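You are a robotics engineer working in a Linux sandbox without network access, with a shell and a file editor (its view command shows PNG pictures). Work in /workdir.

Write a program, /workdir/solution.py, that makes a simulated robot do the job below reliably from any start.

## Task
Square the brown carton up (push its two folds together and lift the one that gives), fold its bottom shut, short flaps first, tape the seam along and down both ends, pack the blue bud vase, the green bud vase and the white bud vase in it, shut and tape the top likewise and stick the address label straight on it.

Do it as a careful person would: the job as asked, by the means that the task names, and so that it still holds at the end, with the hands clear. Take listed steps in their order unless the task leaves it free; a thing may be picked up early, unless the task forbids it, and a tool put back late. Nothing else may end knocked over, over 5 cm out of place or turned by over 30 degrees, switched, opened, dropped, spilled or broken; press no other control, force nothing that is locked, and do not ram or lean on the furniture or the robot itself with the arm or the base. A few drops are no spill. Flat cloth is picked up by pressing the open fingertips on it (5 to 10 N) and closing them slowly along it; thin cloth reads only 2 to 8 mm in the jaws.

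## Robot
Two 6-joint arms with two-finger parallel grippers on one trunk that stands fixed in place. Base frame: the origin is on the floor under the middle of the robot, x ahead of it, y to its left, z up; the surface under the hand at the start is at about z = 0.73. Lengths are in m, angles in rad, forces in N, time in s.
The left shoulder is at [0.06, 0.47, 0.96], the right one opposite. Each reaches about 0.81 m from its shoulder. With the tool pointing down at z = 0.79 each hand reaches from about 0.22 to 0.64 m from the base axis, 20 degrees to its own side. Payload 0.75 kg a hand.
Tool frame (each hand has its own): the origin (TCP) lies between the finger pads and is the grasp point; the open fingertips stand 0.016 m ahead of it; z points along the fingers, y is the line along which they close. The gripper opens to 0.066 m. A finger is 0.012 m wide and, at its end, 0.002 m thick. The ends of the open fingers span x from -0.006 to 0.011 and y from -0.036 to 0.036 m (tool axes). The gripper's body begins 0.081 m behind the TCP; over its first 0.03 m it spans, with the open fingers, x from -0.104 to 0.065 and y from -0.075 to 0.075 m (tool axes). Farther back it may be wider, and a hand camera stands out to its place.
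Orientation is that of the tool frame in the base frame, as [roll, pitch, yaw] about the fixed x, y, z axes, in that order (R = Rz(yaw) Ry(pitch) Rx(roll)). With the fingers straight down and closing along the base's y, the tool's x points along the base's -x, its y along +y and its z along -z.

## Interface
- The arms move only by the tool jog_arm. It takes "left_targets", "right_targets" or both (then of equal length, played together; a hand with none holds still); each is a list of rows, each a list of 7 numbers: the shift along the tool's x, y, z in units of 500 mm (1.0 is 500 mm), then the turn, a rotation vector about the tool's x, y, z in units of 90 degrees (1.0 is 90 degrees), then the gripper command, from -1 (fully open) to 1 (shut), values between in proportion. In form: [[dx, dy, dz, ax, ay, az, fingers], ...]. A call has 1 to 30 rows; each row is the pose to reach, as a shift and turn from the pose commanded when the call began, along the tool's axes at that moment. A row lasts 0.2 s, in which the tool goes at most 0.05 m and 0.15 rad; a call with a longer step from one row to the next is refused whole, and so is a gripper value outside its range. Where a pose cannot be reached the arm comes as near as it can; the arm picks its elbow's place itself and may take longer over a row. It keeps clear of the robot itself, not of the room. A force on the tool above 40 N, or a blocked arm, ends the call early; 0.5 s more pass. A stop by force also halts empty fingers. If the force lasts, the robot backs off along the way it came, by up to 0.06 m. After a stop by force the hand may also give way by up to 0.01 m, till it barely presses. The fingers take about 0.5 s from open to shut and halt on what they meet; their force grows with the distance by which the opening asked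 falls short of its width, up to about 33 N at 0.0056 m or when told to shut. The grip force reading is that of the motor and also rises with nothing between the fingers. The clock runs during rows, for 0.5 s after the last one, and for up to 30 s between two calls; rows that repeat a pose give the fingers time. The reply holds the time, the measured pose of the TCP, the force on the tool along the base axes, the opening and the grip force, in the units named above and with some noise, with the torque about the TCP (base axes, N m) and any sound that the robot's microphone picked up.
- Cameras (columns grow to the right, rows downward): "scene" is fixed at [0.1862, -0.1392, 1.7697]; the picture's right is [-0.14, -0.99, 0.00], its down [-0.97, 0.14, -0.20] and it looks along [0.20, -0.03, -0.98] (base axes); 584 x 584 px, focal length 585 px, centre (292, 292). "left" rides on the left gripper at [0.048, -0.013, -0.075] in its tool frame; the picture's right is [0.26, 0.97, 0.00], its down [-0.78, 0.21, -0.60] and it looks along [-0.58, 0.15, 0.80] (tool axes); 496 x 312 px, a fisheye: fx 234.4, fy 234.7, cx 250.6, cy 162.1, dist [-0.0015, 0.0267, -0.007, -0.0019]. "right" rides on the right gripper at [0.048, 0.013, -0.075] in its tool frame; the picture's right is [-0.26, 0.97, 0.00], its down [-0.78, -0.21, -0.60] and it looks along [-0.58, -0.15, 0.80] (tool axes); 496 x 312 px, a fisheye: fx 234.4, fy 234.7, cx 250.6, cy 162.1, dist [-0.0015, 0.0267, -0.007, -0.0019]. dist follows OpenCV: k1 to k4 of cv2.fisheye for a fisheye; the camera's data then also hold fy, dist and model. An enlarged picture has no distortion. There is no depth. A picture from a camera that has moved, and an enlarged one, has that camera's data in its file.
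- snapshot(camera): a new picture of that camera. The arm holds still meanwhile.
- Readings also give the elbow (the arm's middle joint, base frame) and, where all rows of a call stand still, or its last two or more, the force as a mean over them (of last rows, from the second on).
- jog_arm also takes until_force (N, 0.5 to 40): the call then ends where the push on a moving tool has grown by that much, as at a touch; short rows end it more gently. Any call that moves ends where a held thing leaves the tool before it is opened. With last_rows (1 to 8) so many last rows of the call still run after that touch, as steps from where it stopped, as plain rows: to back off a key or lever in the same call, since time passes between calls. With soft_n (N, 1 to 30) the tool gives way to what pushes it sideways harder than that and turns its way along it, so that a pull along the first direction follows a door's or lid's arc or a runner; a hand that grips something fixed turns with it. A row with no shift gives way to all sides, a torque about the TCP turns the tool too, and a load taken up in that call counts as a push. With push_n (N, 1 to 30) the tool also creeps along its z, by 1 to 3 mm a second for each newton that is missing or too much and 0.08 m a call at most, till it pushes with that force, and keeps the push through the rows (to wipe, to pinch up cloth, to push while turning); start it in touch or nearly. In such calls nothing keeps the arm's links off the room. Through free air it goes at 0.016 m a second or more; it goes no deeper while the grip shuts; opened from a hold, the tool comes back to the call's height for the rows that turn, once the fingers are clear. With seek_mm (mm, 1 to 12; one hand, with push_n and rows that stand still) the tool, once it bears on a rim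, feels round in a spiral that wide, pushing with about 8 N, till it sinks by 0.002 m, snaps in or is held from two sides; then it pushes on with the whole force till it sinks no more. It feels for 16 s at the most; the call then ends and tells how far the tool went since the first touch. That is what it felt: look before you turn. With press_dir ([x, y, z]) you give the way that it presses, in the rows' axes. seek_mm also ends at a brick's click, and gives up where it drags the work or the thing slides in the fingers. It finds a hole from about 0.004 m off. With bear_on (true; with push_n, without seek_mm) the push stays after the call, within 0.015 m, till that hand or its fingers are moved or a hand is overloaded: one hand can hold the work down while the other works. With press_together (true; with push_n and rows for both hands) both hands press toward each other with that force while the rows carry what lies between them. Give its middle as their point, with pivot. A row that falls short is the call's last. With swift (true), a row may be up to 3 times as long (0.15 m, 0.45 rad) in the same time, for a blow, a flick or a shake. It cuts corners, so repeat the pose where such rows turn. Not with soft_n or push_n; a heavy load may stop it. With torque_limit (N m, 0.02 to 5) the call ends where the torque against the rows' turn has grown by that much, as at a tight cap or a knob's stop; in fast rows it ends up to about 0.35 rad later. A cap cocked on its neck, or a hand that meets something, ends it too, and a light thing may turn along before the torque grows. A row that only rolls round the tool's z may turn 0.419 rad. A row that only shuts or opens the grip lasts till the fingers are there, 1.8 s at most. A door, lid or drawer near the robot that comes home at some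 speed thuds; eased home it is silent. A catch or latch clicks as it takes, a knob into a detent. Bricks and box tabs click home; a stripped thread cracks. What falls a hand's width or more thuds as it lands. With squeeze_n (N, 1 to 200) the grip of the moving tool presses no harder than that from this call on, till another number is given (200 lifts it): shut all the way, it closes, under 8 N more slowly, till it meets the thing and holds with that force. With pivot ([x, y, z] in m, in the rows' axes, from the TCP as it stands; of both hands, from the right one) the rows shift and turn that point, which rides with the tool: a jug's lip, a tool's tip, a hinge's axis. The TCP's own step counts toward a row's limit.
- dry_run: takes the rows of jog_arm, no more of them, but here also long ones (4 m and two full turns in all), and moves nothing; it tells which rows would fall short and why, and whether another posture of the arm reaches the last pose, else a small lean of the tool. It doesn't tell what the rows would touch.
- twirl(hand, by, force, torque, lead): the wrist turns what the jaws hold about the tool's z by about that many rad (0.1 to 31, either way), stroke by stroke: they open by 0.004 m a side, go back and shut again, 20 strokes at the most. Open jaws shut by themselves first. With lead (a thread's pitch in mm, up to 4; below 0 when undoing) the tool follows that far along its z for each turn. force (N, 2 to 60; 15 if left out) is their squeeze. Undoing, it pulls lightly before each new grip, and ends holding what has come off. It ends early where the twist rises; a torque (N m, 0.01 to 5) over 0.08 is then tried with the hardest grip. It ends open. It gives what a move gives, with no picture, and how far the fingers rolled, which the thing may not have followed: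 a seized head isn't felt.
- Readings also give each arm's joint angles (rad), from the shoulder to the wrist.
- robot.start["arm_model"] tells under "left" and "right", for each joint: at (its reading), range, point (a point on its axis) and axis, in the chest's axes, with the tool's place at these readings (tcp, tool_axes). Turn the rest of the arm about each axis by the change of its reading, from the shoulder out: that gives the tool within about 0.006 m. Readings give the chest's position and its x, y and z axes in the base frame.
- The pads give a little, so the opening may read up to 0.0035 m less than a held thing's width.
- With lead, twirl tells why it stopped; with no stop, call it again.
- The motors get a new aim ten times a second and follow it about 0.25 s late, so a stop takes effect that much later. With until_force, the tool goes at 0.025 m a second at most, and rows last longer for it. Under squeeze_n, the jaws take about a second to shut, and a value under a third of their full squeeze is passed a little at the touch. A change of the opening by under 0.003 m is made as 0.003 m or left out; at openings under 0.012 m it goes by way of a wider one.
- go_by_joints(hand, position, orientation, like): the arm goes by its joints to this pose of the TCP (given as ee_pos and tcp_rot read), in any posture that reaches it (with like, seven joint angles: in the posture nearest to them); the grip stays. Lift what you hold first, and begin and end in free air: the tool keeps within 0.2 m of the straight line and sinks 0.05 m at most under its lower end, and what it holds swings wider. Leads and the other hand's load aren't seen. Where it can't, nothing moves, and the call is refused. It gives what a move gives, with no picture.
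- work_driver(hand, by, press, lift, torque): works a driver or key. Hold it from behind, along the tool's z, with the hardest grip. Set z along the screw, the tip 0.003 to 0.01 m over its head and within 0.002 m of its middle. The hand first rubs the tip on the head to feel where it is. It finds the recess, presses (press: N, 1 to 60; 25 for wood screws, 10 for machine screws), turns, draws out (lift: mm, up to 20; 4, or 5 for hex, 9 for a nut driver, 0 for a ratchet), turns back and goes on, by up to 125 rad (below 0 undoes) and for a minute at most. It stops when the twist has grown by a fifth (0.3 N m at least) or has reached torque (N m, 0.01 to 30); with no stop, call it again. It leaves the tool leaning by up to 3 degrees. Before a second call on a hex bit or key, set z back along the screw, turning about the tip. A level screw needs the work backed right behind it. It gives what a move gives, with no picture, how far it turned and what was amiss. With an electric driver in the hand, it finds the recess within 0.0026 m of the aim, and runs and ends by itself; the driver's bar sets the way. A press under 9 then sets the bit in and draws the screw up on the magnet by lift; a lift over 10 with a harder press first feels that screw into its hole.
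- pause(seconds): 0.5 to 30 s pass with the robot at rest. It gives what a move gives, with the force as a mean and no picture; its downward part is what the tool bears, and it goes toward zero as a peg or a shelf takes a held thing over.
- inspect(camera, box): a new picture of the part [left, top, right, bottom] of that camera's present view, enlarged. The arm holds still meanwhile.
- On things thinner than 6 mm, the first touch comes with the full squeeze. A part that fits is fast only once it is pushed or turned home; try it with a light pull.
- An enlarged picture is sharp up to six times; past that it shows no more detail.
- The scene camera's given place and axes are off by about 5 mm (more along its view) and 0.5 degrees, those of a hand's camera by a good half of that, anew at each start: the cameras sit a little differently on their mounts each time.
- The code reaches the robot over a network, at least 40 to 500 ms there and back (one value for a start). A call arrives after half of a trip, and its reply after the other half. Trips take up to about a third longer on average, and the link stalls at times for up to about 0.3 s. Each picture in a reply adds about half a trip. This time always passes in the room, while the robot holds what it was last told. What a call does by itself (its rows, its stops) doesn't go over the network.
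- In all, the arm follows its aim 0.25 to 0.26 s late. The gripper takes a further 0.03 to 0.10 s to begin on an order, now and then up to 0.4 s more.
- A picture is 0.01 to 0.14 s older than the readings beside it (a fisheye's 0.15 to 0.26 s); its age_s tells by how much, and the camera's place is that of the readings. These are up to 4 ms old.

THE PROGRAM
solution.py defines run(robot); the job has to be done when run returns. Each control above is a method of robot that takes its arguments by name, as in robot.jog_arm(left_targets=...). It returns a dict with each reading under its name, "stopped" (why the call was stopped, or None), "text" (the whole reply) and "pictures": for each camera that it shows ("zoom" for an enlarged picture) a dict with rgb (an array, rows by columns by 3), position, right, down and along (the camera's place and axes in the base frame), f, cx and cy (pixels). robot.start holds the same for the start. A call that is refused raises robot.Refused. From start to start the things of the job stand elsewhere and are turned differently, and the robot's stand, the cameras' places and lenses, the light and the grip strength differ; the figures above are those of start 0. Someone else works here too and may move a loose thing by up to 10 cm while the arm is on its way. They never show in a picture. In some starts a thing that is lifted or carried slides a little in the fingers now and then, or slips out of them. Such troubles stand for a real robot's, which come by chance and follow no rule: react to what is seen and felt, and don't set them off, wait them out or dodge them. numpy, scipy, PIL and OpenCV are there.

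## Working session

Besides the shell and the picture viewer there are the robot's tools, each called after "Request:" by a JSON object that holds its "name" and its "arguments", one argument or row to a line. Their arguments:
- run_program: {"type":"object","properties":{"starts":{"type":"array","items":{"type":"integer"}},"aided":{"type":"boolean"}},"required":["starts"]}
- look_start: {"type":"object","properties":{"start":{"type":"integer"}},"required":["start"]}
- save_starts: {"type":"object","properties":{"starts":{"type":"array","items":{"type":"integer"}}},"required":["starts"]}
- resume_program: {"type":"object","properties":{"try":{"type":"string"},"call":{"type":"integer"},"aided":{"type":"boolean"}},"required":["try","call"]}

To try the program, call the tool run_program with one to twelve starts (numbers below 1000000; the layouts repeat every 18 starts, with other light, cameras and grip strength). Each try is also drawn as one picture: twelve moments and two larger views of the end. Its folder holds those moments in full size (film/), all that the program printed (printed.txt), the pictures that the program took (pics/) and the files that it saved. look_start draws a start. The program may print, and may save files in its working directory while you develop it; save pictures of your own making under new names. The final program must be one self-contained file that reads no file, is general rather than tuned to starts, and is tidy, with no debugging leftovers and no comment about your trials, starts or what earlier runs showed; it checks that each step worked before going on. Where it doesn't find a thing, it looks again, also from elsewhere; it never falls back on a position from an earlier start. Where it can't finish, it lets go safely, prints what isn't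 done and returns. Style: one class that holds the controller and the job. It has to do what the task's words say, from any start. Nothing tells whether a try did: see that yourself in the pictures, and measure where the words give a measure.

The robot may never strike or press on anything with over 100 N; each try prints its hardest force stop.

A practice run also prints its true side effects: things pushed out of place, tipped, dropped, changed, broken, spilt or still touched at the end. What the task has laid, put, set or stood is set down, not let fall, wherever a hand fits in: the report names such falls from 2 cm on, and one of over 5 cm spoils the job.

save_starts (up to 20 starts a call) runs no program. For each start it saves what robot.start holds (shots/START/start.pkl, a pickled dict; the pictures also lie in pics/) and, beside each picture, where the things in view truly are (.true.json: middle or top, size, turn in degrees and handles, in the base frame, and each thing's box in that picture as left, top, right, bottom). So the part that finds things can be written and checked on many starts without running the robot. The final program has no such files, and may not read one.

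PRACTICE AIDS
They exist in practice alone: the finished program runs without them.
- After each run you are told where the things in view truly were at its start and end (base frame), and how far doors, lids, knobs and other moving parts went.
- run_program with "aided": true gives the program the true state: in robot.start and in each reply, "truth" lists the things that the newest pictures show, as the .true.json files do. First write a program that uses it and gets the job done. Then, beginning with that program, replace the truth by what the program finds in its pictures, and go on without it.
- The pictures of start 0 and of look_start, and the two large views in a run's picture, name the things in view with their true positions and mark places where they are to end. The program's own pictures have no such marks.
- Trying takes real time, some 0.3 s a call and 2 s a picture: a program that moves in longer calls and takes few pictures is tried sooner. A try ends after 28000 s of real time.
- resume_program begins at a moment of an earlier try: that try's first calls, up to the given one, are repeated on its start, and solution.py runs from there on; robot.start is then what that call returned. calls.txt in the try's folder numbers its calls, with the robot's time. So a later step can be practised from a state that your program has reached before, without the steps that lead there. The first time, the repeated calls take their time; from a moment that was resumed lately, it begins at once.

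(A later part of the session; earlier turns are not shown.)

```bash
cd /workdir/src; cp -r /workdir/src /workdir/src_bak14; cat 8_stages.py | head -380
```

```text
    # ------------------------------------------------------------ squaring the carton

    def survey(self):
        """Calibrates and finds all the things."""
        self.measure_flat(6)
        self.find_vases(COLOURS)
        self.find_label()
        self.park('left')
        self.find_gun()
        self.blocks.pop('unknown', None)
        self.board_home = self.board[:2]
        self.edge = min(np.vstack(flat_shape(self.tube[:3]) + board_shape(self.board))[:, 0].min(), 0.295)

    def make_room(self):
        """Where the vases crowd the carton, slides their board a little to the left; never out of its place."""
        def left_to_go():
            return BOARD_SLIDE - norm(self.board[:2] - self.board_home)

        flat = skewed(self.tube, FLAT_SKEW)[:3]
        margin = plan_squaring(flat, self.obstacles(['carton']))[1]
        if left_to_go() < 0.01 or margin > 0.018:
            return
        vases = [block for colour in COLOURS for block in self.blocks[colour]]
        push, gained = plan_push(flat, self.board, left_to_go(), self.obstacles(('carton', 'board', *COLOURS)), vases)
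        self.note('room', margin, push, gained)  # dev
        allowance = 0.01
        for _ in range(2 if gained > margin + 0.002 else 0):
            way = pushing_way(self.board, push[0], left_to_go() - allowance, *push[1:])
            heading = self.board[2]
            self.reach('right', way, WIDE)
            self.settle(0.015, right=way[1])
            self.settle(0.01, right=way[2])
            self.glide(0.005, right=way[3])
            self.glide(0.01, right=way[4:])
            self.park('right')
            self.find_vases(COLOURS)
            self.park('left')
            self.board[2] = heading + wrap(2 * (self.board[2] - heading)) / 2
            self.note('slid', self.board[:2] - self.board_home, (self.board[2] - heading) / DEG)  # dev
            if left_to_go() < 0.005 or abs(self.board[2] - heading) > 15 * DEG:
                return
            allowance = max(allowance - left_to_go(), -0.005)

    def drag_flat(self):
        """Slides the flat carton to where both hands have room to square it."""
        for tries in range(6):
            flat, blocks = skewed(self.tube, FLAT_SKEW)[:3], self.obstacles(['carton'])
            site, margin = plan_squaring(flat, blocks)
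            self.note('margin', min(squaring_margins(flat, flat, blocks)), margin)  # dev
            if min(squaring_margins(flat, flat, blocks)) > min(margin - 0.003 - 0.0015 * tries, 0.015):
                return
            top = 2 * HALF_W * np.sin(self.tube[3])
            self.reach('right', [dragging(flat, top + 0.065), dragging(flat, 0), dragging(site, 0)], WIDE)
            self.settle(0.015, right=dragging(flat, top + 0.03))
            if self.lies_still():
                self.settle(0.01, right=dragging(flat, top + 0.015))
                self.glide(0.004, right=[dragging(flat, 0.0095), (dragging(flat, 0.0095), -6 * Z)])
                self.glide(0.009, right=dragging_way(flat, site))
                self.glide(0.01, right=[dragging(site, 0.0095), dragging(site, top + 0.06)])
                self.note_tube(skewed(site, self.tube[3]))
            self.measure_tube()
            self.note('dragged', flat * [1000, 1000, 1 / DEG], site * [1000, 1000, 1 / DEG], (self.tube[:3] - site) * [1000, 1000, 1 / DEG])  # dev
        raise Trouble('the flat carton could not be brought within reach')

    def open_carton(self):
        """Pushes the two folds together, lifts the right one and bends the carton past square, as it springs back."""
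        G, skew, blocks = floor_frame(self.tube), min(self.tube[3] / DEG, 86), self.obstacles(['carton'])
        roll = max((-90, 90), key=lambda each: leeway('left', backstop_way(G, each), 0, blocks))
        left, right = G, G

        def hands(stop, lift):
            return dict(left=left @ backstop(roll, *stop), right=right @ lifter(*lift))

        def arc(*span):
            angles = np.maximum(np.linspace(*span), skew)
            return dict(left=carry(left, [holding(roll, a) for a in angles]),
                        right=carry(right, [(raising(a), raising_push(a)) for a in angles]))

        def tips():
            return tip_of(self.at('left'), 0.002), tip_of(self.at('right'), 0.002, -WIDE / 2)

        self.reach('left', backstop_way(G, roll), 0)
        self.reach('right', [G @ T for T in [lifter(0.242, 0.1)] + OPENING_POSES], WIDE)
        self.settle(0.015, **hands((-0.112, 0.04), (0.242, 0.04)))
        if not self.lies_still():
            raise Trouble('the flat carton has been moved')
        self.settle(0.015, **hands((-0.112, 0.015), (0.242, 0.015)))
        self.glide(0.005, **hands((-0.112, -0.004), (0.242, -0.001)))
        left, right = (level(*G[:2, 3], tip[2], self.tube[2]) for tip in tips())
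        u, _, height = tip_of(raising(skew), 0.002, -WIDE / 2)
        self.settle(0.01, **hands((-0.115, 0.03), (u + 0.027, height + 0.02)))
        self.settle(0.005, **hands((-0.113, 0.015), (u + 0.022, height + 0.01)))
        self.settle(0.004, **hands((-0.109, 0.0035), (u + 0.012, height + 0.001)))
        self.glide(0.004, **hands((-0.1015, 0.002), (u, height)))
        self.note('touch', apply(inverse(left), tips()[0]), apply(inverse(right), tips()[1]))  # dev
        self.lifted = True
        self.glide(0.004, **arc(2, 2, 1))
        self.glide(0.006, **arc(4, 36, 9))
        self.note('36', apply(inverse(left), tips()[0]), apply(inverse(right), tips()[1]), norm(np.subtract(*tips())))  # dev
        if skew < 30 and abs(norm(np.subtract(*tips())) - 0.315) > 0.009:
            self.glide(0.006, **arc(32, 2, 6))
            self.glide(0.01, **hands((-0.112, 0.004), (0.242, 0.01)))
            raise Trouble('the fold did not give')
        self.glide(0.01, **arc(42, 90, 11))
        self.note_tube(skewed(self.tube, np.pi / 2))
        self.glide(right=carry(right, [(T, raising_push(90)) for T in (raising(90, 87), bending(90))]))
        away = (-0.113, 0.035, 46), (-0.13, 0.11, 50), (-0.26, 0.17)
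        self.glide(0.02, left=[left @ backstop(roll, *spot) for spot in away])
        self.glide(0.01, right=carry(right, [(bending(a), raising_push(a)) for a in range(95, 136, 5)]))
        self.wait(25)
        easing = [(right @ bending(a), -Z * (a - 85) / 6) for a in range(130, 89, -5)]
        self.glide(0.01, right=easing + [right @ bending(90, 0.05)])

    def pinch_flap(self, side):
        self.fingers(side, 0)
        self.note('pinch', self.opening[side])  # dev
        if not 0.0012 < self.opening[side] < 0.01:
            self.fingers(side, WIDE)
            raise Trouble('the flap is not in the fingers')

    def stand_carton(self):
        """Takes the lying carton by the upper flap on the robot's side and stands it on its other end."""
        def merit(hold):
            way = standing_way(self.tube, standing(self.site, self.upright), *hold)
            return (min(leeway('right', filled(way), 0, self.obstacles(['carton'])), 0.025) - 0.0002 * abs(hold[1])
                    + min(leeway('right', way[:4], WIDE, self.blocks['robot']), 0.036) - 0.0004 * hold[2])

        hold = max(itertools.product((-90, 90), (0, 10, -10, 18, -18), (30, 38)), key=merit)
        self.note('hold', hold)  # dev
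        way = standing_way(self.tube, standing(self.site, self.upright), *hold)
        self.reach('right', way, WIDE)
        if not self.lies_still():
            raise Trouble('the lying carton has been moved')
        self.settle(right=way[1])
        self.glide(0.012, right=way[2:4])
        self.pinch_flap('right')
        self.glide(0.02, right=way[4:7])
        self.fingers('right', 0.033)
        self.note_box(self.site, 0, 0)
        self.glide(right=way[7])

    # ------------------------------------------------------------ shutting the flaps

    def bring(self, waypoints, opening=0):
        """Brings both hands to the start of their ways in the carton's frame, coming from above. Gives that frame."""
        frame = standing(self.box, self.upright)
        for side, way in waypoints.items():
            self.reach(side, [above(side, frame @ split(way[0])[0], 0.06)] + carry(frame, way), opening)
        self.settle(0.02, **{side: above(side, frame @ split(way[0])[0], 0.03) for side, way in waypoints.items()})
        frame = self.follow_box()
        self.settle(0.01, **{side: carry(frame, [split(way[0])[0]]) for side, way in waypoints.items()})
        return frame

    def both(self, frame, step, waypoint, *spans):
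        """Glides both hands through a waypoint function's values for each of the arguments in spans."""
        self.glide(step, **{side: carry(frame, [waypoint(side, *np.atleast_1d(each)) for each in spans])
                            for side in SIDES})

    def lift_off(self, *sides, height=0.07):
        self.glide(**{side: shifted(self.goal(side), height * Z) for side in sides or SIDES})

    def spread_flaps(self):
        """Bends the long flaps outward, since the short ones cannot pass them where they lean in."""
        leans = {'left': self.box[4 + BACK] / DEG, 'right': self.box[4 + FRONT] / DEG}
        frame = self.bring({side: [spreading(side, leans[side] + 18), spreading(side, -28)] for side in SIDES},
                           STRADDLE)
        self.glide(0.006, **{side: carry(frame, [spreading(side, leans[side])]) for side in SIDES})
        self.both(frame, 0.006, spreading, -14, -28)
        self.rep('spread')  # dev
        self.wait(6)
        self.both(frame, 0.008, spreading, -14, 9)
        self.lift_off()
        self.note_box(self.box, 0, -7)

    def tuck(self, frame, flap):
        """Bends a short flap far down with one finger; the other, outside the wall, keeps the carton from sliding."""
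        self.glide(grips={'right': TUCKING}, right=carry(frame, [tucking(flap, 0.07, -0.055)]))
        self.settle(0.01, right=carry(frame, [tucking(flap, 0.067, -0.035)]))
        self.glide(0.006, right=carry(frame, [tucking(flap, 0.066, 0, 3), tucking(flap, 0.066, 0.008, 5)]))
        self.glide(0.005, {'right': 0.04}, right=carry(frame, [tucking(flap, 0.066, 0.033, 7, 0.04)]))
        self.rep('tuck')  # dev
        self.wait(20)
        self.glide(0.006, {'right': 0.06}, right=carry(frame, [tucking(flap, 0.054, 0.012, 2, 0.06)]))
        self.glide(0.015, right=carry(frame, [tucking(flap, 0.054, -0.055, 0, 0.06)]))

    def fold_short_flaps(self):
        """Folds both short flaps in together, then bends each far down, so that it springs back only to level."""
        frame = self.bring({side: WORK_POSES[side][side == 'left'] for side in SIDES})
        self.both(frame, 0.008, folding_short, *np.linspace(0, 103, 12))
        self.rep('short')  # dev
        self.wait(4)
        self.glide(0.01, right=carry(frame, [folding_short('right', a)[0] for a in (85, 70, 55, 40)]))
        self.tuck(frame, FAR)
        self.glide(0.01, left=carry(frame, [folding_short('left', a)[0] for a in (85, 70, 55, 40)]))
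        self.glide(left=shifted(self.goal('left'), frame[:3, :3] @ [0.1, -0.03, 0.05]))
        self.box[:3] += 0 if self.upright else TUCKING_SLIDE * toward(self.box[2])
        self.tuck(self.follow_box([70, self.box[4 + FRONT] / DEG, 86, self.box[4 + BACK] / DEG]), NEAR)
        self.lift_off('right')
        self.note_box(self.box, 88, -5)

    def fold_long_flaps(self):
        """Folds both long flaps in together and leaves the left hand holding them down."""
        start = min(self.box[4 + FRONT], self.box[4 + BACK], 0) / DEG
        frame = self.bring({side: [folding_long(side, start, 0.015), folding_long(side, 90)] for side in SIDES})
        self.both(frame, 0.008, folding_long, *np.linspace(start, 90, 11))
        self.rep('long')  # dev
        self.wait(6)
        self.glide(left=carry(frame, [holding_down(0, 0, 8), holding_down(0, -10, 8)]))
        self.glide(0.004, {'left': TWO_TIPS}, left=carry(frame, [holding_down(TWO_TIPS, -10, 8)]))
        self.glide(left=carry(frame, [holding_down(TWO_TIPS, 0, 10)]))
        self.rep('two')  # dev
        self.glide(left=carry(frame, [holding_down(TWO_TIPS, 0, 18)]),
                   right=carry(frame, [folding_long('right', 90)[0]]))
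        self.glide(right=shifted(self.goal('right'), frame[:3, :3] @ [0, 0.05, 0.07]))
        self.rep('held')  # dev
        self.note_box(self.box, 90, 90)

    # ------------------------------------------------------------ taping

    def hold_gun(self, grasp, name='gun'):
        self.hold('right', name, GUN_MASS, GUN_CENTRE, GUN_POINTS, grasp)

    @property
    def grasp(self):
        return self.load['right'].grasp

    def gun_way(self, place, grasp):
        """Postures from above the lying gun down to its handle. The hand may come askew, for its wrist's sake."""
        ways = []
        for skew in np.array([0, 4, -4, 8, -8]) * DEG:
            T = gun_frame(place) @ grasp
            T[:3, :3] = spin(2, skew) @ T[:3, :3]
            qs = easiest('right', [raised(T, height) for height in (0.12, 0.08, 0.04, 0)])
            ways += [] if qs is None else [(min(ease(qs), 0.1) - 0.2 * abs(skew), qs)]
        if not ways:
            raise Trouble('the tape gun is out of reach')
        return max(ways, key=lambda way: way[0])[1]

    def gun_lies_still(self):
        view, shape = self.true(self.snapshot('right')), partial(gun_shape, flipped=self.flipped)
        _, share, hits = refine(view, 'red', shape, self.gun, [0.005, 0.005, 0.03], (0.008, 0.004))
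        self.note('gun near', share, hits)  # dev
        return share > 0.5 - 0.15 * self.flipped and hits > 8

    def lies_badly(self):
        """Whether a fallen gun lies the wrong way up, or so that the hand has no room for its working grasp."""
        way = [raised(gun_frame(self.gun) @ GUN_GRASP, height) for height in (0.12, 0.06, 0)]
        strayed = norm((self.gun - self.gun_home) * [1, 1, 0.1]) > 0.04
        return self.flipped or strayed and leeway('right', way, GUN_OPENING, self.obstacles(['gun'])) < 0.005

    def hang_gun(self):
        """Lifts a fallen gun by the end of its handle, so that it turns in the fingers and hangs nose down."""
        def margins(hold):
            yield 0.03 - 0.0002 * (88 - hold[0])
            yield leeway('right', filled(hanging_way(self.gun, self.flipped, *hold)), WIDE, blocks)
            yield leeway('right', laying_way(self.gun_home, hold[1]), 0, blocks) + 0.01

        self.find_gun()
        blocks = self.obstacles(['gun'])
        hold, margin = best_of(itertools.product((88, 74, 60), (0, 180)), margins)
        self.note('hang', hold, margin)  # dev
        if margin < -0.02:
            raise Trouble('the tape gun is out of reach')
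        way = hanging_way(self.gun, self.flipped, *hold)
        self.reach('right', way, WIDE)
        self.settle(0.015, right=way[1])
        if not self.gun_lies_still():
            raise Trouble('the tape gun has been moved')
        self.settle(0.01, right=way[2])
        self.fingers('right', 0)
        self.hold_gun(on_handle(0, hold[1]), 'hanging gun')
        self.glide(0.012, right=way[3:])

    def lay_gun(self):
        """Lays the hanging gun down in its place, red side up."""
        way = laying_way(self.gun_home, 180 * (self.grasp[1, 1] < 0))
        self.reach('right', way)
        self.glide(0.01, right=way[1:])
        self.let_go('right', GUN_OPENING)
        self.lift_off('right', height=0.1)
        self.fallen, self.blocks['gun'] = apply(gun_frame(self.gun_home), GUN_HUB), gun_blocks(self.gun_home)

    def take_gun(self):
        for _ in range(4):
            self.find_gun()
            if self.gun_home is not None and self.lies_badly():
                self.hang_gun()
                self.lay_gun()
                continue
            qs = self.gun_way(self.gun, GUN_GRASP)
            self.travel('right', qs[0], GUN_OPENING)
            self.note('gun q', qs[0], qs[-1], ease(qs))  # dev
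            self.settle(0.02, right=forward('right', qs[2]))
            if self.gun_lies_still():
                break
            self.glide(right=forward('right', qs[0]))
        else:
            raise Trouble('the tape gun does not lie ready to be taken')
        self.settle(0.01, right=forward('right', qs[3]))
        self.fingers('right', 0)
        self.note('handle', self.opening['right'], self.robot.last['right_grasp_force'])  # dev
        self.hold_gun(GUN_GRASP)
        self.gun_home = self.gun if self.gun_home is None else self.gun_home
        self.glide(0.012, right=forward('right', qs[0]))
        self.measure_grasp([0.01])

    def put_gun(self):
        """Lays the gun back. Where it has tipped in the fingers, its nose lands first and the table tips it back."""
        qs = self.gun_way(self.gun_home, pose(self.grasp[:3, 3], GUN_GRASP[:3, :3]))
        high, near, _, down = forward('right', qs)
        self.travel('right', qs[0])
        self.settle(0.02, right=near)
        self.glide(0.005, right=[down, (down, -3 * Z)])
        self.rep('laid')  # dev
        self.glide(right=raised(down, max(self.at('right')[2, 3] - down[2, 3] - 0.003, 0)))
        self.let_go('right', GUN_OPENING)
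        self.gun, self.gun_home, self.blocks['gun'] = self.gun_home, None, gun_blocks(self.gun_home)
        self.glide(right=high)

    def measure_grasp(self, slides=(0.002, 0.01)):
        """Finds with the hand's camera how the gun sits in the fingers, where it turns more readily than it slides."""
        view, hand, within = self.true(self.snapshot('right')), self.at('right'), inverse(self.grasp)
        fits = [refine(view, 'red', lambda p: placed(hand @ twist(p) @ within, GUN_RED), np.zeros(6),
                       [slide, 0.002, slide, 0.04, 0.2, 0.12], (0.02, 0.012, 0.006, 0.003)) for slide in slides]
        slip, share, _ = max(fits, key=lambda fit: fit[1] + 0.08 * (fit is fits[0]))
        self.note('slip', slip[:3] * 1000, slip[3:] / DEG, [round(fit[1], 2) for fit in fits])  # dev
        if share < 0.5 or not 0.017 < self.opening['right'] < 0.028:
            raise Trouble('the tape gun is not in the fingers as it should be')
        self.hold_gun(self.grasp @ inverse(twist(slip)))

    def run_gun(self, step, *spots):
        """Leads the roller through spots: x, height and the handle's angle, then the push along the seam and down."""
        frame, self.heard = standing(self.box, self.upright), []
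        waypoints = [(gun_at(*spot[:3]) @ self.grasp, np.array([spot[3], 0, -spot[4]]) if spot[3:] else NO_PUSH)
                     for spot in spots]
        self.glide(step, right=carry(frame, waypoints))
        self.note('gun', np.array(spots[-1]), (inverse(frame) @ self.at('right') @ inverse(self.grasp))[:3, 3] - LONG_H * Z, self.heard)  # dev
        return ' '.join(self.heard)

    def dab(self, end, degrees, heights):
        """Dabs the roller on an end wall, harder at each of the heights, till the roll is heard to unwind.

        It does so briskly, as the gun would yield in the fingers to a slow push. Gives what was heard."""
        for k, height in enumerate(heights):
            clear = (end * (ROLLER_OUT + 0.024), height, degrees)
            self.run_gun(0.012, clear)
            pressed = (end * (ROLLER_OUT - min(0.004 + 0.003 * k, 0.014)), height, degrees, -end * 4.5, 0)
            heard = self.run_gun(0.045, pressed, pressed, clear)
            self.measure_grasp()
            if 'rip' in heard:
                return heard
        return ''

    def start_tape(self):
        """Sticks the tape's end on the far wall and takes the roller up over the edge.

        Where the end has caught too low and the tape snaps on its way up, it is torn off and started higher."""
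        clear, frame = -ROLLER_OUT - 0.024, standing(self.box, self.upright)
        lean = next((degrees for degrees in range(124, 108, -2) if far_elbow(frame, degrees, self.grasp) > 0.95), 108)
        self.note('lean', lean, far_elbow(frame, lean, self.grasp))  # dev
        self.glide(left=(self.goal('left'), -23 * Z))
        for higher in (0, 0.003, 0.008):
            self.run_gun(0.02, (clear, 0, min(lean, 115)))
            if not self.dab(-1, min(lean, 120), np.add(LEG_STARTS, higher)):
                raise Trouble('the tape did not stick to the wall')
            if 'snap' not in self.dab(-1, lean, LEG_TOPS):
                break
            self.run_gun(0.012, (clear - 0.02, 0.075, 105))
        self.glide(left=(self.goal('left'), -18 * Z))
        self.run_gun(0.008, (clear + 0.008, ROLLER_UP + 0.013, 110), (-0.09, ROLLER_UP + 0.011, 88),
                     (-0.09, ROLLER_UP + 0.003, 85))

    def roll_tape(self, height, stretch):
        """Rolls lightly along the top and presses at each place. Gives the roller's height there, as it was felt."""
        for x, degrees in stretch:
            torn = 'snap' in self.run_gun(0.008, (x, height, degrees, 2, 3))
            for force in (6, 8, 10):
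                heard = self.run_gun(0.008, (x, height, degrees, (6 - force) / np.tan(degrees * DEG), force))
                roller = inverse(standing(self.box, self.upright)) @ self.at('right') @ inverse(self.grasp)
                height = np.clip(roller[2, 3] - LONG_H + 0.0005, ROLLER_UP - 0.009, ROLLER_UP + 0.009)
```

```bash
cd /workdir/src; sed -n 381,720p 8_stages.py
```

```text
                heard += self.run_gun(0.008, (x, height, degrees, 2, 3))
                if torn or 'snap' in heard:
                    raise Trouble('the tape has torn')
                if 'rip' in heard:
                    break
        return height

    def end_tape(self):
        """Sticks the tape down the near wall and tears it off."""
        self.dab(1, 23, LEG_TOPS)
        self.dab(1, 25, [LEG_MIDDLE])
        self.dab(1, 28, LEG_ENDS)
        self.run_gun(0.012, (0.19, 0.0365, 45))

    def tape_shows(self, view, spots):
        """For spots in a row on the carton's middle line, whether it is redder there than on either side."""
        view, frame = self.true(view)[0], standing(self.box, self.upright)
        strips = spots[:, None] + np.linspace(-0.004, 0.004, 5)[:, None] * unit(spots[1] - spots[0])

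        def redness(y, half):
            patches = strips[:, :, None] + np.linspace(y - half, y + half, 9)[:, None] * Y
            colours = colours_at(view, apply(frame, patches.reshape(-1, 3)))
            return np.log(np.median(colours.reshape(len(spots), -1, 3), axis=1)) @ [1, -1, 0]

        self.note('redder', np.round(100 * (redness(0, 0.016) - np.maximum(redness(-0.042, 0.008), redness(0.042, 0.008)))))  # dev
        return redness(0, 0.016) - np.maximum(redness(-0.042, 0.008), redness(0.042, 0.008)) > 0.035

    def tape_covers(self, views, spots):
        """Whether each spot shows tape in one view or another, since glare may bleach it in any of them."""
        return any(map(np.all, itertools.accumulate((self.tape_shows(view, spots) for view in views), np.logical_or)))

    def seam_is_taped(self):
        top = standing(self.box, self.upright)[:3, 3]
        self.park()
        views = itertools.chain([self.zoom(top, 0.16)], self.tour('right', top, 0.36, 2, (40, 50, 60)))
        taped = self.tape_covers(views, grid(np.linspace(-0.09, 0.09, 19), [0], [LONG_H]))
        self.park()
        return taped

    def end_is_taped(self, side):
        """Looks with a hand at the end wall on its side."""
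        frame = standing(self.box, self.upright)
        leg = grid([-SIGN[side] * (HALF_L + CARD)], [0], LONG_H - np.array([0.011, 0.02, 0.029]))
        views = self.tour(side, apply(frame, leg[1]), 0.2, 3, (55, 70, 85, 100), -SIGN[side] * frame[:3, 0])
        views = self.legs(views, frame, side)  # dev
        taped = self.tape_covers(views, leg)
        self.park(side)
        return taped

    def tape_is_on(self):
        return self.seam_is_taped() and all(map(self.end_is_taped, SIDES))

    def tape_seam(self):
        """Runs the gun up the far wall, along the seam and down the near wall, while the left hand holds the carton."""
        frame = self.follow_box()
        self.reach('right', [frame @ T @ self.grasp for T in TAPE_WAY])
        self.measure_grasp()
        self.start_tape()
        height = self.roll_tape(ROLLER_UP - 0.001, [(-0.09, 85), (-0.05, 85), (-0.01, 85)])
        self.measure_grasp()
        self.glide(left=carry(frame, [holding_down(TWO_TIPS, 0, 0, 0.025)]))
        self.glide(0.02, {'left': 0.016}, left=carry(frame, [holding_aside(-0.053, 0.025)]))
        self.glide(0.008, left=carry(frame, [holding_aside(-0.053), holding_aside(-0.053, 0, 12)]))
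        self.rep('aside')  # dev
        height = self.roll_tape(height, [(0.023, 82), (0.057, 69), (0.09, 57)])
        self.run_gun(0.008, *[(0.097, height, 55, *push) for push in ((2, 3), (0, 6), (0, 6), (2, 3))])
        self.measure_grasp()
        self.run_gun(0.006, (0.097, height, 55, 2, 3), (0.1, height + 0.008, 50),
                     (ROLLER_OUT + 0.02, height + 0.004, 40))
        hop = (-0.053, 0), (-0.053, 0.015), (-0.028, 0.015), (-0.028, 0)
        self.glide(0.008, left=carry(frame, [holding_aside(*spot) for spot in hop]))
        self.glide(left=carry(frame, [holding_aside(-0.028, 0, 17), holding_aside(-0.028, 0, 17, 2)]))
        self.rep('in')  # dev
        self.end_tape()
        self.rep('ended')  # dev
        self.glide(left=carry(frame, [holding_aside(-0.028), holding_aside(-0.03, 0.02), holding_aside(-0.15, 0.08)]))
        self.glide(right=carry(frame, [gun_at(0.12, 0.06, 70, 0.03) @ self.grasp]))
        self.measure_grasp()

    # ------------------------------------------------------------ moving the standing carton

    def clamp(self, y, z, site):
        """Clamps the carton by its end walls and slides it to a site. Gives its frame there."""
        frame = self.bring({side: [clamping(side, y, z, 0.014), clamping(side, y, z)] for side in SIDES})
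        self.both(frame, 0.004, clamping, (y, z), (y, z, 0, CLAMP))
        frames = [standing(place, self.upright) for place in np.linspace(self.box[:3], site, 6)]
        self.glide(0.008, **{side: [carry(each, [clamping(side, y, z, 0, CLAMP)])[0] for each in frames]
                             for side in SIDES})
        self.box[:3] = site
        self.note_carton(box_shape(self.box, self.upright), self.box)
        return frames[-1]

    def tow(self):
        """Draws the carton to its site by a long flap, with whichever hand reaches it best."""
        def margins(hold):
            yield 0.02 - 0.0002 * abs(hold[3]) if abs(self.box[4 + hold[1]]) < 25 * DEG else -1
            yield leeway(hold[0], towing_way(self.box, self.site, self.upright, *hold[1:]), WIDE,
                         self.obstacles(['carton']))

        (side, *hold), margin = best_of(itertools.product(SIDES, (FRONT, BACK), (-90, 90), (0, 18, -18)), margins)
        self.note('tow', side, hold, margin)  # dev
        if margin > -0.005:
            way = towing_way(self.box, self.site, self.upright, *hold)
            self.reach(side, way, WIDE)
            self.settle(0.012, **{side: way[1]})
            self.pinch_flap(side)
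            self.glide(0.01, **{side: way[2:-1]})
            self.fingers(side, 0.033)
            self.glide(**{side: way[-1]})
            self.box[:3] = self.site
            self.find_box()

    def strayed(self, distance, degrees):
        return norm(self.box[:2] - self.site[:2]) > distance or abs(self.box[2] - self.site[2]) > degrees * DEG

    def place_box(self):
        """Measures the standing carton and brings it back to its site. Open at both ends, it is too weak to clamp."""
        self.find_box()
        stiff = self.upright or min(self.box[4 + NEAR], self.box[4 + FAR]) > 70 * DEG
        if self.strayed(0.04, 15) or self.strayed(0.015, 7) and not stiff:
            self.tow()
        if self.strayed(0.012, 5) and stiff:
            z = 0.005 if self.upright else -0.022
            self.both(self.clamp(0, z, self.site), 0.012, clamping, (0, z), (0, z, 0.02), (0, z + 0.1, 0.025))
            self.find_box()

    def lay_down(self):
        """Lifts the carton by two spots near its front wall, so that it turns between them onto its back wall."""
        frame = self.clamp(0.037, -0.005, self.site)
        up, down = ((0.037, -0.005), (0.032, 0.034), (0.012, 0.049)), ((0, 0.037), (-0.021, 0.027), (-0.021, 0.005))
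        self.both(frame, 0.005, clamping, *[(y, z, 0, LIFTING_CLAMP) for y, z in up])
        self.wait(5)
        self.both(frame, 0.005, clamping, *[(y, z, 0, LIFTING_CLAMP) for y, z in down])
        self.both(frame, 0.005, clamping, (-0.027, -0.004, 0, LIFTING_CLAMP), (-0.027, -0.004))
        self.both(frame, 0.008, clamping, (-0.027, 0, 0.02), (-0.02, 0.08, 0.025))
        self.upright = True
        self.note_tube(laid(self.site))

    # ------------------------------------------------------------ packing

    def look_at_vase(self, side, colour):
        """Measures a vase with the camera of the hand that is about to take it."""
        foot = vase_below(*self.true(self.snapshot(side)), self.vases[colour])
        if foot is None:
            raise Trouble(f'the {colour} vase has been moved')
        self.note('vase', colour, (foot - self.vases[colour]) * 1000)  # dev
        self.note_vase(colour, foot)

    def sits_deep(self, side):
        """Whether the hand's camera sees the held vase well between the fingers and not out toward their tips."""
        view = self.true(self.snapshot(side))[0]
        frame = self.at(side) @ inverse(self.load[side].grasp)
        foot = vase_below(view, frame[:3, 3])
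        self.note('seat', None if foot is None else 1000 * apply(inverse(frame), foot), self.opening[side])  # dev
        return foot is None or apply(inverse(frame), foot)[0] > -0.005

    def take_vase(self, side, colour, heading, pitch):
        """Lifts a vase a little by its neck, and takes it anew if it sits badly."""
        def hand(back):
            return vase_frame(self.vases[colour], heading) @ on_neck(pitch, back)

        self.reach(side, [hand(0.06), hand(0)], NECK_OPENING)
        self.look_at_vase(side, colour)
        for tries in range(3):
            self.settle(0.012, **{side: hand(0.027)})
            self.look_at_vase(side, colour)
            self.settle(0.006, **{side: [hand(0.018), shifted(hand(0), -0.0015 * tries * toward(heading))]})
            self.fingers(side, 0, 20)
            self.note('neck', self.opening[side])  # dev
            self.hold(side, colour, 0.1, 0.03 * Z, VASE_POINTS, on_neck(pitch))
            self.glide(0.01, **{side: [raised(hand(0), up) for up in (0.002, 0.005, 0.035)]})
            self.check_vase(side)
            if self.sits_deep(side) or tries == 2:
                return
            self.glide(0.004, **{side: raised(hand(0), 0.002)})
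            self.let_go(side, NECK_OPENING)
            self.note_vase(colour, self.vases[colour])

    def check_vase(self, side):
        if not 0.016 < self.opening[side] < 0.026:
            self.let_go(side, NECK_OPENING)
            raise Trouble('a vase is not in the fingers')

    def set_vase_down(self, side, foot):
        colour, grasp = self.load[side].name, self.load[side].grasp
        pitch = -np.arcsin(grasp[2, 2]) / DEG
        down = vase_frame(foot, best_hold(side, foot, (pitch,), self.obstacles())[0][0]) @ grasp
        self.reach(side, [raised(down, 0.035), down])
        self.check_vase(side)
        self.settle(0.01, **{side: raised(down, 0.012)})
        self.glide(0.004, **{side: raised(down, -0.002)})
        self.let_go(side, NECK_OPENING)
        self.lift_off(side)
        self.note_vase(colour, foot)

    def relay(self, colour, pitches):
        """Has the left hand bring a vase within the right one's reach."""
        foot, blocks = self.vases[colour], self.obstacles([colour])
        (heading, pitch), _ = best_hold('left', foot, (80, 70, 60), blocks)
        spot, margin = plan_relay(pitch, pitches, self.blocks['board'][0], self.edge, blocks)
        self.note('relay', spot, margin)  # dev
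        if margin < 0:
            raise Trouble(f'there is no room to hand the {colour} vase on')
        self.take_vase('left', colour, heading, pitch)
        self.set_vase_down('left', spot)
        self.park('left')

    def pack_vase(self, colour):
        slot = SLOTS[COLOURS.index(colour)]
        (heading, pitch), margin = best_hold('right', self.vases[colour], slot[2], self.obstacles([colour]))
        if margin < 0.01:
            self.relay(colour, slot[2])
            (heading, pitch), _ = best_hold('right', self.vases[colour], slot[2], self.obstacles([colour]))
        self.take_vase('right', colour, heading, pitch)

        def way(skew):
            return [standing(self.box, True) @ T @ on_neck(pitch) for T in packing_way(slot, skew)]

        skew = max((0, -5, 5, -10, 10),
                   key=lambda each: min(ease(easiest('right', way(each))), 0.15) - 0.002 * abs(each))
        self.reach('right', way(skew))
        self.check_vase('right')
        self.follow_box()
        self.settle(0.012, right=way(skew)[1:3])
        self.glide(0.005, right=way(skew)[3:])
        self.rep('down')  # dev
        self.let_go('right', 0.036)
        inward = -0.01 * np.sign(slot[0][0]) * toward(self.box[2])
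        self.glide(0.01, right=[raised(way(skew)[-1], 0.02), shifted(way(skew)[2], inward)])
        self.lift_off('right', height=0.08)

    def is_packed(self, colour):
        """Looks down into the carton for a patch of a vase's glaze."""
        frame = standing(self.box, True)
        spots = apply(frame, grid(np.arange(-0.08, 0.081, 0.005), np.arange(-0.045, 0.046, 0.005), [0]))
        for view in self.tour('right', frame[:3, 3], 0.27, 3, (65, 80, 95, 110), cone=16):
            view = self.true(view)[0]
            glaze = np.nan_to_num(sample(view['maps'][colour], project(view, spots[:, None] + 0.014 * RING)))
            self.note('packed', colour, [round(float(np.nan_to_num(sample(view['maps'][c], project(view, spots[:, None] + 0.014 * RING))).mean(axis=1).max()), 2) for c in COLOURS])  # dev
            if glaze.mean(axis=1).max() > 0.65:
                return True
        return False

    # ------------------------------------------------------------ the label

    def label_hold(self):
        """The skew with which the left hand takes the label and the pitch with which it lays it on."""
        def margins(hold):
            yield 0.0236 - 0.0001 * sum(hold)
            peeling = carry(level(*self.label[:2], LABEL_Z, self.label[2]), peeling_way(hold[0]))
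            yield leeway('left', peeling, LABEL_OPENING, self.obstacles(['feeder']) + [TABLE_BLOCK])
            sticking = carry(standing(self.box, True) @ LABEL_PLACE, sticking_way(*hold))
            yield leeway('left', sticking, 0, self.obstacles(['carton']))

        return best_of(itertools.product((0, 15, 30, 45), (36, 48)), margins)[0]

    def take_label(self):
        """Pinches the end that stands out from the feeder and peels the label off."""
        self.find_label()
        self.peeling = self.label_hold()
        way = [level(*self.label[:2], LABEL_Z, self.label[2]) @ T for T in peeling_way(self.peeling[0])]
        self.reach('left', way, LABEL_OPENING)
        views = self.true(self.snapshot('left'), self.zoom([*self.label[:2], LABEL_Z], 0.12))
        now, share, _ = refine(views, 'paper', label_shape, self.label, [0.01, 0.01, 0.05], (0.01, 0.005, 0.003))
        self.note('label near', self.peeling, (now - self.label) * [1000, 1000, 1 / DEG], share)  # dev
        if share < 0.25 or norm(now[:2] - self.label[:2]) > 0.007:
            raise Trouble('the label has been moved')
        self.settle(0.01, left=way[1])
        self.glide(0.002, {'left': 0}, left=way[2])
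        self.fingers('left', 0)
        self.glide(0.006, left=way[3:])
        corners = held_label_shape([LABEL_HALF[0], 0, 0, 35 * DEG, 0])[0]
        self.hold('left', 'label', 0, 0 * Z, corners, on_label(self.peeling[0], 28, 35))

    def put_label_back(self):
        way = [level(*self.label[:2], LABEL_Z, self.label[2]) @ T for T in peeling_way(self.peeling[0])[::-1]]
        self.reach('left', way)
        self.glide(0.006, left=way[1:4])
        self.let_go('left', LABEL_OPENING)
        self.glide(0.006, left=way[4:])
        self.park('left')

    def aim_label(self, place, lean):
        """Where to bring the label that hangs over its place, given how the cameras see it sit in the fingers."""
        def fit(views):
            found, share, _ = refine(views, 'paper', held_label_shape, guess, [0.01, 0.01, 0.1, 0.1, 0.003],
                                     (0.015, 0.008, 0.004, 0.003))
            self.note('label', (found - guess) * [1000, 1000, 1 / DEG, 1 / DEG, 1000], share)  # dev
            return found if share > 0.4 else None

        end = apply(place, LABEL_HALF * X)
        found = guess = [*end[:2], bearing(place[:3, 0]), lean * DEG, end[2] + 0.01]
        with suppress(*[Trouble] * self.retrying):
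            tour = self.tour('right', end, 0.2, 3, (50, 65), unit(place[:3, 0] + Z))
            found = self.search('the held label', end, 0.12, tour, fit)
        return level(*end, guess[2]) @ inverse(level(*found[:2], end[2], found[2])) @ place

    def lay_label(self):
        """Lays the label down on the carton and has the right hand pin it while the left one lets go."""
        skew, pitch = self.peeling
        self.reach('left', carry(standing(self.box, True) @ LABEL_PLACE, sticking_way(skew, pitch)))
        place = self.follow_box() @ LABEL_PLACE
        self.settle(0.01, left=place @ on_label(skew, pitch, pitch + 7, 0, 0.01))
        way = self.aim_label(place, pitch + 7) @ np.array(sticking_way(skew, pitch))
        self.reach('right', carry(place, [pressing(0.13, 0, 0.06), pressing(-0.04, 0)]), 0)
        self.settle(0.02, right=place @ pressing(0.04, 0, 0.05)[0])
        self.settle(0.004, left=raised(way[1], 0.01))
        self.glide(0.004, left=list(way[1:5]))
        self.press(place, [(0.036, 0), (0.01, 0)])
        self.glide(0.01, right=carry(place, [pressing(0.01, 0, 0.006), pressing(0.01, 0), pressing(0.01, 0, 0, 7)]))
        self.let_go('left', 0.008)
        self.glide(0.004, left=way[5])
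        self.glide(left=raised(shifted(way[5], -0.04 * way[5][:3, 2]), 0.04))
        self.glide(0.01, right=carry(place, [pressing(0.01, 0), pressing(0.01, 0, 0.03)]))
        self.park('left')

    def smooth_label(self):
        place = standing(self.box, True) @ LABEL_PLACE
        if norm(tip_of(self.goal('right')) - place[:3, 3]) > 0.05:
            self.reach('right', carry(place, [pressing(0, 0, 0.04), pressing(-0.04, 0), pressing(0.04, 0)]), 0)
        self.press(place, itertools.product((-0.024, -0.043, 0, 0.022, 0.043), (0, -0.021, 0.021)))
        self.lift_off('right')

    def label_turn(self):
        """By how much the label on the carton is turned from the seam; None if it is not seen there."""
        place = standing(self.box, True) @ LABEL_PLACE
        views = [*self.tour('left', place[:3, 3], 0.25, 1, (55, 70), cone=40)]
        self.park()
        views.append(self.zoom(place[:3, 3], 0.14))
        shape, guess = partial(label_shape, height=place[2, 3]), [*place[:2, 3], self.box[2]]
        start, score = seek(self.true(*views), 'paper', shape, guess, 0.025, np.arange(-20, 21, 4) * DEG, 0.003)
        found, share, _ = refine(self.true(*views), 'paper', shape, start, [0.02, 0.02, 0.1], (0.004, 0.003))
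        self.note('label on', (found - guess) * [1000, 1000, 1 / DEG], score, share)  # dev
        return abs(found[2] - self.box[2]) if score > 0.18 and share > 0.4 else None

    def press(self, frame, spots):
        for x, y in spots:
            down = [pressing(x, y, 0.012), pressing(x, y), pressing(x, y, 0, 7)]
            self.glide(0.012, right=carry(frame, down + down[::-1]))
```

```bash
cd /workdir/src; cat 6_control.py
```

```text
# ---------------------------------------------------------------- controller and job

class Trouble(Exception):
    """A step did not go as planned."""


# What an arm was last told: the joint readings aimed at, the way each joint last ran, the push and the pose sent.
Order = namedtuple('Order', 'aim sense push sent')
COLOURS = ('blue', 'green', 'white')
# The angles that the short and the long flaps may have: open, sprung back or shut.
FLAP_STATES = ((0, 0), (55, 0), (86, 0), (88, 55), (90, 90))
BOARD_SLIDE = 0.04
NO_PUSH = np.zeros(3)
# What a hand holds: its name, mass, centre of weight and outer points, and the hand's pose in that thing's frame.
Load = namedtuple('Load', 'name mass centre points grasp')
NO_LOAD = Load(None, 0.0, np.zeros(3), np.zeros((0, 3)), np.eye(4))


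class Packer:
    def __init__(self, robot):
        self.robot = robot
        self.q, self.opening, self.heard = {}, {}, []
        self.read(robot.start)
        self.errors = np.zeros(len(ERROR_SPREAD))
        self.order = {side: Order(q, np.zeros(6), NO_PUSH, forward(side, q)) for side, q in self.q.items()}
        self.leads = {side: np.zeros((2, 6)) for side in SIDES}
        self.grip = {side: WIDE for side in SIDES}
        self.load = {side: NO_LOAD for side in SIDES}
        self.whites = {camera: [] for camera in ERRORS}
        self.scene = None
        self.blocks = {'robot': BODY, 'easel': [EASEL], 'unknown': [UNKNOWN]}
        self.sightings, self.places, self.vases = [], [], {}
        self.tube = self.box = self.board = self.board_home = self.label = self.gun = self.edge = self.site = None
        self.watched = self.peeling = self.gun_home = self.fallen = None
        self.lifted = self.upright = self.stands = self.flipped = self.retrying = False

    # ------------------------------------------------------------ moving

    def read(self, reply):
        for side in SIDES:
            self.q[side] = np.delete(np.array(reply[side + '_joint angles'], float), 2)
            self.opening[side] = reply[side + '_opening']
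        self.heard += re.findall(r'heard:.*', reply['text'])
        return reply

    def offsets(self, side):
        return self.errors[ERRORS[side]][:6]

    def at(self, side):
        return forward(side, self.q[side] + self.offsets(side))

    def goal(self, side):
        return forward(side, self.order[side].aim + self.offsets(side))

    def next_order(self, side, last, aim, push):
        """The order that brings the soft joints to an aim, against their friction, the weights and a push."""
        sense = np.clip(last.sense + (aim - last.aim) / 0.002, -1, 1)
        sag, bend = (give(side, aim, force, self.load[side][1:3]) for force in (NO_PUSH, push))
        friction = sense * (JOINT_FRICTION + LOAD_FRICTION * np.abs(sag))
        lead = (self.leads[side][0] * (1 - sense) + self.leads[side][1] * (1 + sense)) / 2
        sent = np.clip(aim + bend + friction + lead, JOINT_LOW + 0.01, JOINT_HIGH - 0.01)
        return Order(aim, sense, push, forward(side, sent))

    def learn(self, side, run):
        """Corrects the leads of the joints that have just run through free air."""
        miss = np.clip(self.order[side].aim - self.q[side], -0.008, 0.008)
        self.leads[side] += 0.6 * miss * np.array([run < -0.005, run > 0.005])

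    def send_by_joints(self, side, order):
        reply = self.read(self.robot.go_by_joints(
            hand=side, position=order.sent[:3, 3].tolist(), like=np.insert(order.aim, 2, 0).tolist(),
            orientation=Rotation.from_matrix(order.sent[:3, :3]).as_euler('xyz').tolist()))
        self.order[side] = order
        return reply

    def resume(self):
        """After a stop the robot has dropped its commands, so both arms take up their orders again."""
        for side in SIDES:
            self.send_by_joints(side, self.order[side])

    def check_loads(self, reply):
        """Halts when a thing has slipped. It counts as gone unless the shutting fingers have caught it again."""
        for side, load in self.load.items():
            slipped = f'({side} hand): the held thing left' in reply['text'] and self.grip[side] == 0
            if slipped or load.mass and self.opening[side] < 0.008:
                self.load[side], self.fallen = NO_LOAD, apply(self.at(side), load.centre)
                self.order[side] = self.next_order(side, self.order[side], self.q[side], NO_PUSH)
                self.resume()
                self.play({side: [self.order[side]] * 5})
                if load.mass and self.opening[side] > 0.008:
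                    self.load[side] = load
                raise Trouble(f'the {side} hand has lost its hold')

    @staticmethod
    def as_row(step, opening):
        return np.r_[step[:3, 3] / 0.5, rotation_vector(step[:3, :3]) / (90 * DEG), 1 - 2 * opening / WIDE].tolist()

    def play(self, orders, grips=(), **options):
        """Plays equally long lists of orders as rows, and goes on once after a stop."""
        done, stops, count = 0, 0, len(next(iter(orders.values())))
        before = dict(self.grip)
        self.grip.update(grips)
        openings = {side: np.linspace(before[side], self.grip[side], count + 1)[1:] for side in orders}
        while done < count:
            rows = {}
            for side in orders:
                steps = [inverse(self.order[side].sent) @ order.sent for order in orders[side][done:done + 30]]
                rows[side + '_targets'] = list(map(self.as_row, steps, openings[side][done:]))
            reply = self.read(self.robot.jog_arm(**rows, **options))
            short = re.search(r'out of reach.*?row (\d+)', reply['text'])
            row = short or re.search(r'in row (\d+)', reply['text'])
            played = max(int(row.group(1)) - 3 if row else 0, 0) if short or reply['stopped'] else 30
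            done = min(done + played, count)
            if played:
                self.order.update({side: orders[side][done - 1] for side in orders})
            self.check_loads(reply)
            if short or reply['stopped']:
                stops += 1
                self.resume()
            if short:
                wider = 0.006 * ('body' in reply['text'])
                self.blocks['robot'] = [(T, half + wider) for T, half in self.blocks['robot']]
                raise Trouble('an arm fell short of a pose')
            if stops > 1:
                raise Trouble('an arm was stopped: ' + str(reply['stopped']))

    def glide(self, step=0.03, grips=(), free=False, **paths):
        """Moves the hands in step along straight lines through poses, each alone or paired with a push."""
        paths = {side: path if isinstance(path, list) else [path] for side, path in paths.items()}
        poses, pushes = {side: [self.goal(side)] for side in paths}, {side: [self.order[side].push] for side in paths}
        for k in range(max(map(len, paths.values()))):
            ends = {side: split(path[min(k, len(path) - 1)]) for side, path in paths.items()}
            count = 1 + int(max(max(*np.divide(apart(poses[side][-1], T), (step, 0.1)),
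                                    norm(push - pushes[side][-1]) / 5)
                                for side, (T, push) in ends.items()))
            for side, (T, push) in ends.items():
                poses[side] += between(poses[side][-1], T, count)
                pushes[side] += list(np.linspace(pushes[side][-1], push, count + 1)[1:])
        orders = {}
        for side in paths:
            offsets = self.offsets(side)
            qs = follow(side, self.order[side].aim + offsets, [within_reach(side, T) for T in poses[side][1:]])
            if qs is None or np.any(qs - offsets < JOINT_LOW - 0.1) or np.any(qs - offsets > JOINT_HIGH + 0.1):
                raise Trouble(f'the {side} arm cannot reach a pose')
            orders[side] = [self.order[side]]
            for q, push in zip(qs, pushes[side][1:]):
                orders[side].append(self.next_order(side, orders[side][-1], q - offsets, push))
        self.play(self.in_short_rows(orders), grips)
        for side in paths if free else ():
            self.learn(side, orders[side][-1].aim - orders[side][max(-4, -len(orders[side]))].aim)

    @staticmethod
    def in_short_rows(orders):
        """The orders after the first, with more between them wherever a row would be too long."""
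        rows = {side: [] for side in orders}
        for k in range(1, len(next(iter(orders.values())))):
            steps = [(*apart(way[k - 1].sent, way[k].sent), np.abs(way[k].aim - way[k - 1].aim).max())
                     for way in orders.values()]
            count = 1 + int(np.divide(steps, (0.048, 0.145, 0.16)).max())
            for side, way in orders.items():
                rows[side] += [way[k]._replace(sent=T) for T in between(way[k - 1].sent, way[k].sent, count)]
        return rows

    def settle(self, step=0.03, grips=(), **paths):
        """Glides through free air and learns from where the joints come to rest."""
        self.glide(step, grips, True, **paths)

    def fingers(self, side, opening, squeeze=200):
        """Opens or shuts a hand, and waits till shutting fingers have come to rest."""
        self.grip[side] = opening
        self.play({side: [self.order[side]] * 2}, squeeze_n=squeeze)
        before = np.inf
        while not opening and 0.001 < self.opening[side] < before - 0.0005:
            before = self.opening[side]
            self.wait(0.5)

    def hold(self, side, name, mass, centre, points, grasp):
        """Notes that a hand holds a thing, whose centre of weight and outer points are given in its own frame."""
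        self.load[side] = Load(name, mass, apply(inverse(grasp), centre), apply(inverse(grasp), points), grasp)
        self.blocks.pop(name, None)

    def let_go(self, side, opening):
        self.load[side] = NO_LOAD
        with suppress(Trouble):
            self.glide(**{side: self.goal(side)})
        self.fingers(side, opening)

    def wait(self, seconds):
        self.read(self.robot.pause(seconds=seconds))

    def obstacles(self, without=()):
        return [block for name, blocks in self.blocks.items() if name not in without for block in blocks]

    def clearances(self, side, qs):
        """Distance of an arm from each obstacle and from the other arm (rows), for postures (columns)."""
        points = np.vstack([hand_points(side, self.grip[side]), self.load[side].points])
        both = [qs if each == side else self.order[each].aim[None] + self.offsets(each) for each in SIDES]
        return np.vstack([room(side, qs, self.obstacles() + [TABLE_BLOCK], points), arm_gap(*both) + 0.01])

    def route(self, side, start, end):
        """Postures to pass on the way to the end, so that the arm comes no nearer to anything than it must."""
        needed = np.minimum(self.clearances(side, np.array([start, end])).min(axis=1), 0.025)

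        def slack(stations):
            qs = np.vstack([np.linspace(a, b, 3 + int(np.abs(b - a).max() / 0.06))
                            for a, b in zip([start] + stations, stations)])
            return (self.clearances(side, qs).min(axis=1) - needed).min()

        def lifted(q, angle):
            return [np.maximum(q - angle * np.eye(6)[1], JOINT_LOW + 0.1)] if angle else []

        lifts = sorted(itertools.product((0, 0.15, 0.35, 0.6), repeat=2), key=sum)
        best = (-np.inf, None)
        for middle, (first, last) in itertools.product(([], [PARK[side]]), lifts):
            stations = lifted(start, first) + middle + lifted(end, last) + [end]
            best = max(best, (slack(stations), stations), key=lambda pair: pair[0])
            if best[0] > -0.002:
                break
        if best[0] < -0.015:
            raise Trouble(f'the {side} arm finds no free way')
        return best[1]

    def trace(self, side, q):
        """Glides gently to a posture along the way that the joints take."""
        start = self.order[side].aim + self.offsets(side)
        qs = np.linspace(start, q, 2 + int(np.abs(q - start).max() / 0.09))
        self.settle(0.04, **{side: list(forward(side, qs[1:]))})

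    def swing(self, side, q, halvings=3):
        """Goes straight by the joints to a posture, in shorter stretches where it is far or the robot refuses."""
        last, reply = self.order[side], None
        if np.abs(q - last.aim).max() < 2.6:
            with suppress(self.robot.Refused):
                reply = self.send_by_joints(side, self.next_order(side, last, q - self.offsets(side), NO_PUSH))
                self.check_loads(reply)
        if reply is None and halvings:
            for stop in ((last.aim + self.offsets(side) + q) / 2, q):
                self.swing(side, stop, halvings - 1)
        elif reply is None:
            self.trace(side, q)
        elif reply['stopped']:
            self.order[side] = last
            self.resume()
            raise Trouble(f'the {side} arm was stopped on its way')
        else:
            self.learn(side, self.order[side].aim - last.aim)

    def ferry(self, side, q):
        """Carries a load to a posture. Rows are gentler, but only the joints' way leads through a straight wrist."""
        bends = self.order[side].aim[4], q[4]
        if np.prod(bends) > 0 and np.abs(bends).min() > 0.1:
            self.trace(side, q)
        if np.abs(self.q[side] + self.offsets(side) - q).max() > 0.15:
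            self.swing(side, q)

    def travel(self, side, q, opening=None):
        if opening is not None and opening != self.grip[side]:
            self.fingers(side, opening)
        for station in self.route(side, self.order[side].aim + self.offsets(side), q):
            (self.ferry if self.load[side].mass else self.swing)(side, station)

    def reach(self, side, poses, opening=None):
        """Travels to the first of some poses, in the posture that suits all of them."""
        qs = easiest(side, [within_reach(side, T) for T in filled(poses)])
        if ease(qs) < -0.12:
            raise Trouble(f'the {side} arm cannot reach the work')
        self.travel(side, qs[0], opening)

    def park(self, *sides):
        for side in sides or SIDES:
            self.travel(side, PARK[side] + self.offsets(side))

    # ------------------------------------------------------------ looking

    def developed(self, picture, camera):
        """A picture as a view, with its camera as it was given."""
        view = dict(picture, camera=camera, q=self.q.get(camera))
        view.update({name: np.array(picture[name], float) for name in ('position', 'right', 'down', 'along')})
        whites = self.whites[camera]
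        white = table_colour(view) if len(whites) < (1 if camera == 'scene' else 5) else None
        whites += [] if white is None else [white]
        view['maps'] = tint_maps(view['rgb'], np.median(whites, axis=0) if whites else np.ones(3))
        return view

    def snapshot(self, camera):
        if camera != 'scene':
            self.wait(0.5)
        return self.developed(self.robot.snapshot(camera=camera)['pictures'][camera], camera)

    def zoom(self, centre, half):
        """The scene camera's enlarged view of so much round a point."""
        size = np.array(self.scene['rgb'].shape[1::-1])
        span = min(half * self.scene['f'] / norm(centre - self.scene['position']), size.min() / 2)
        middle = np.clip(project(self.scene, np.asarray(centre)), span, size - span)
        box = [int(v) for v in (*(middle - span), *(middle + span))]
        return self.developed(self.robot.inspect(camera='scene', box=box)['pictures']['zoom'], 'scene')

    def true(self, *views):
        return [corrected(view, self.errors) for view in views]

    def tour(self, side, target, distance, count, pitches=(40, 55, 70, 85), facing=Z, cone=66):
        """Yields a hand's views of a point, from the nearest good posture on through postures far from each other."""
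        qs = viewpoints(side, np.asarray(target), distance, pitches)
        if len(qs):
            sights = unit(apply(forward(side, qs), MOUNT[side][None])[:, 0] - target)
            qs = qs[(self.clearances(side, qs).min(axis=0) > 0.035) & (sights @ facing > np.cos(cone * DEG))]
        weights = np.array([2, 2, 2, 1, 1.5, 0.6])
        gaps = norm((qs - self.q[side]) * weights) if len(qs) else []
        for k in range(min(count, len(qs))):
            q = qs[np.argmax(gaps) if k else np.argmin(gaps)]
            gaps = np.minimum(gaps if k else np.inf, norm((qs - q) * weights))
            self.travel(side, q, None if self.load[side].name else WIDE)
            yield self.snapshot(side)
```

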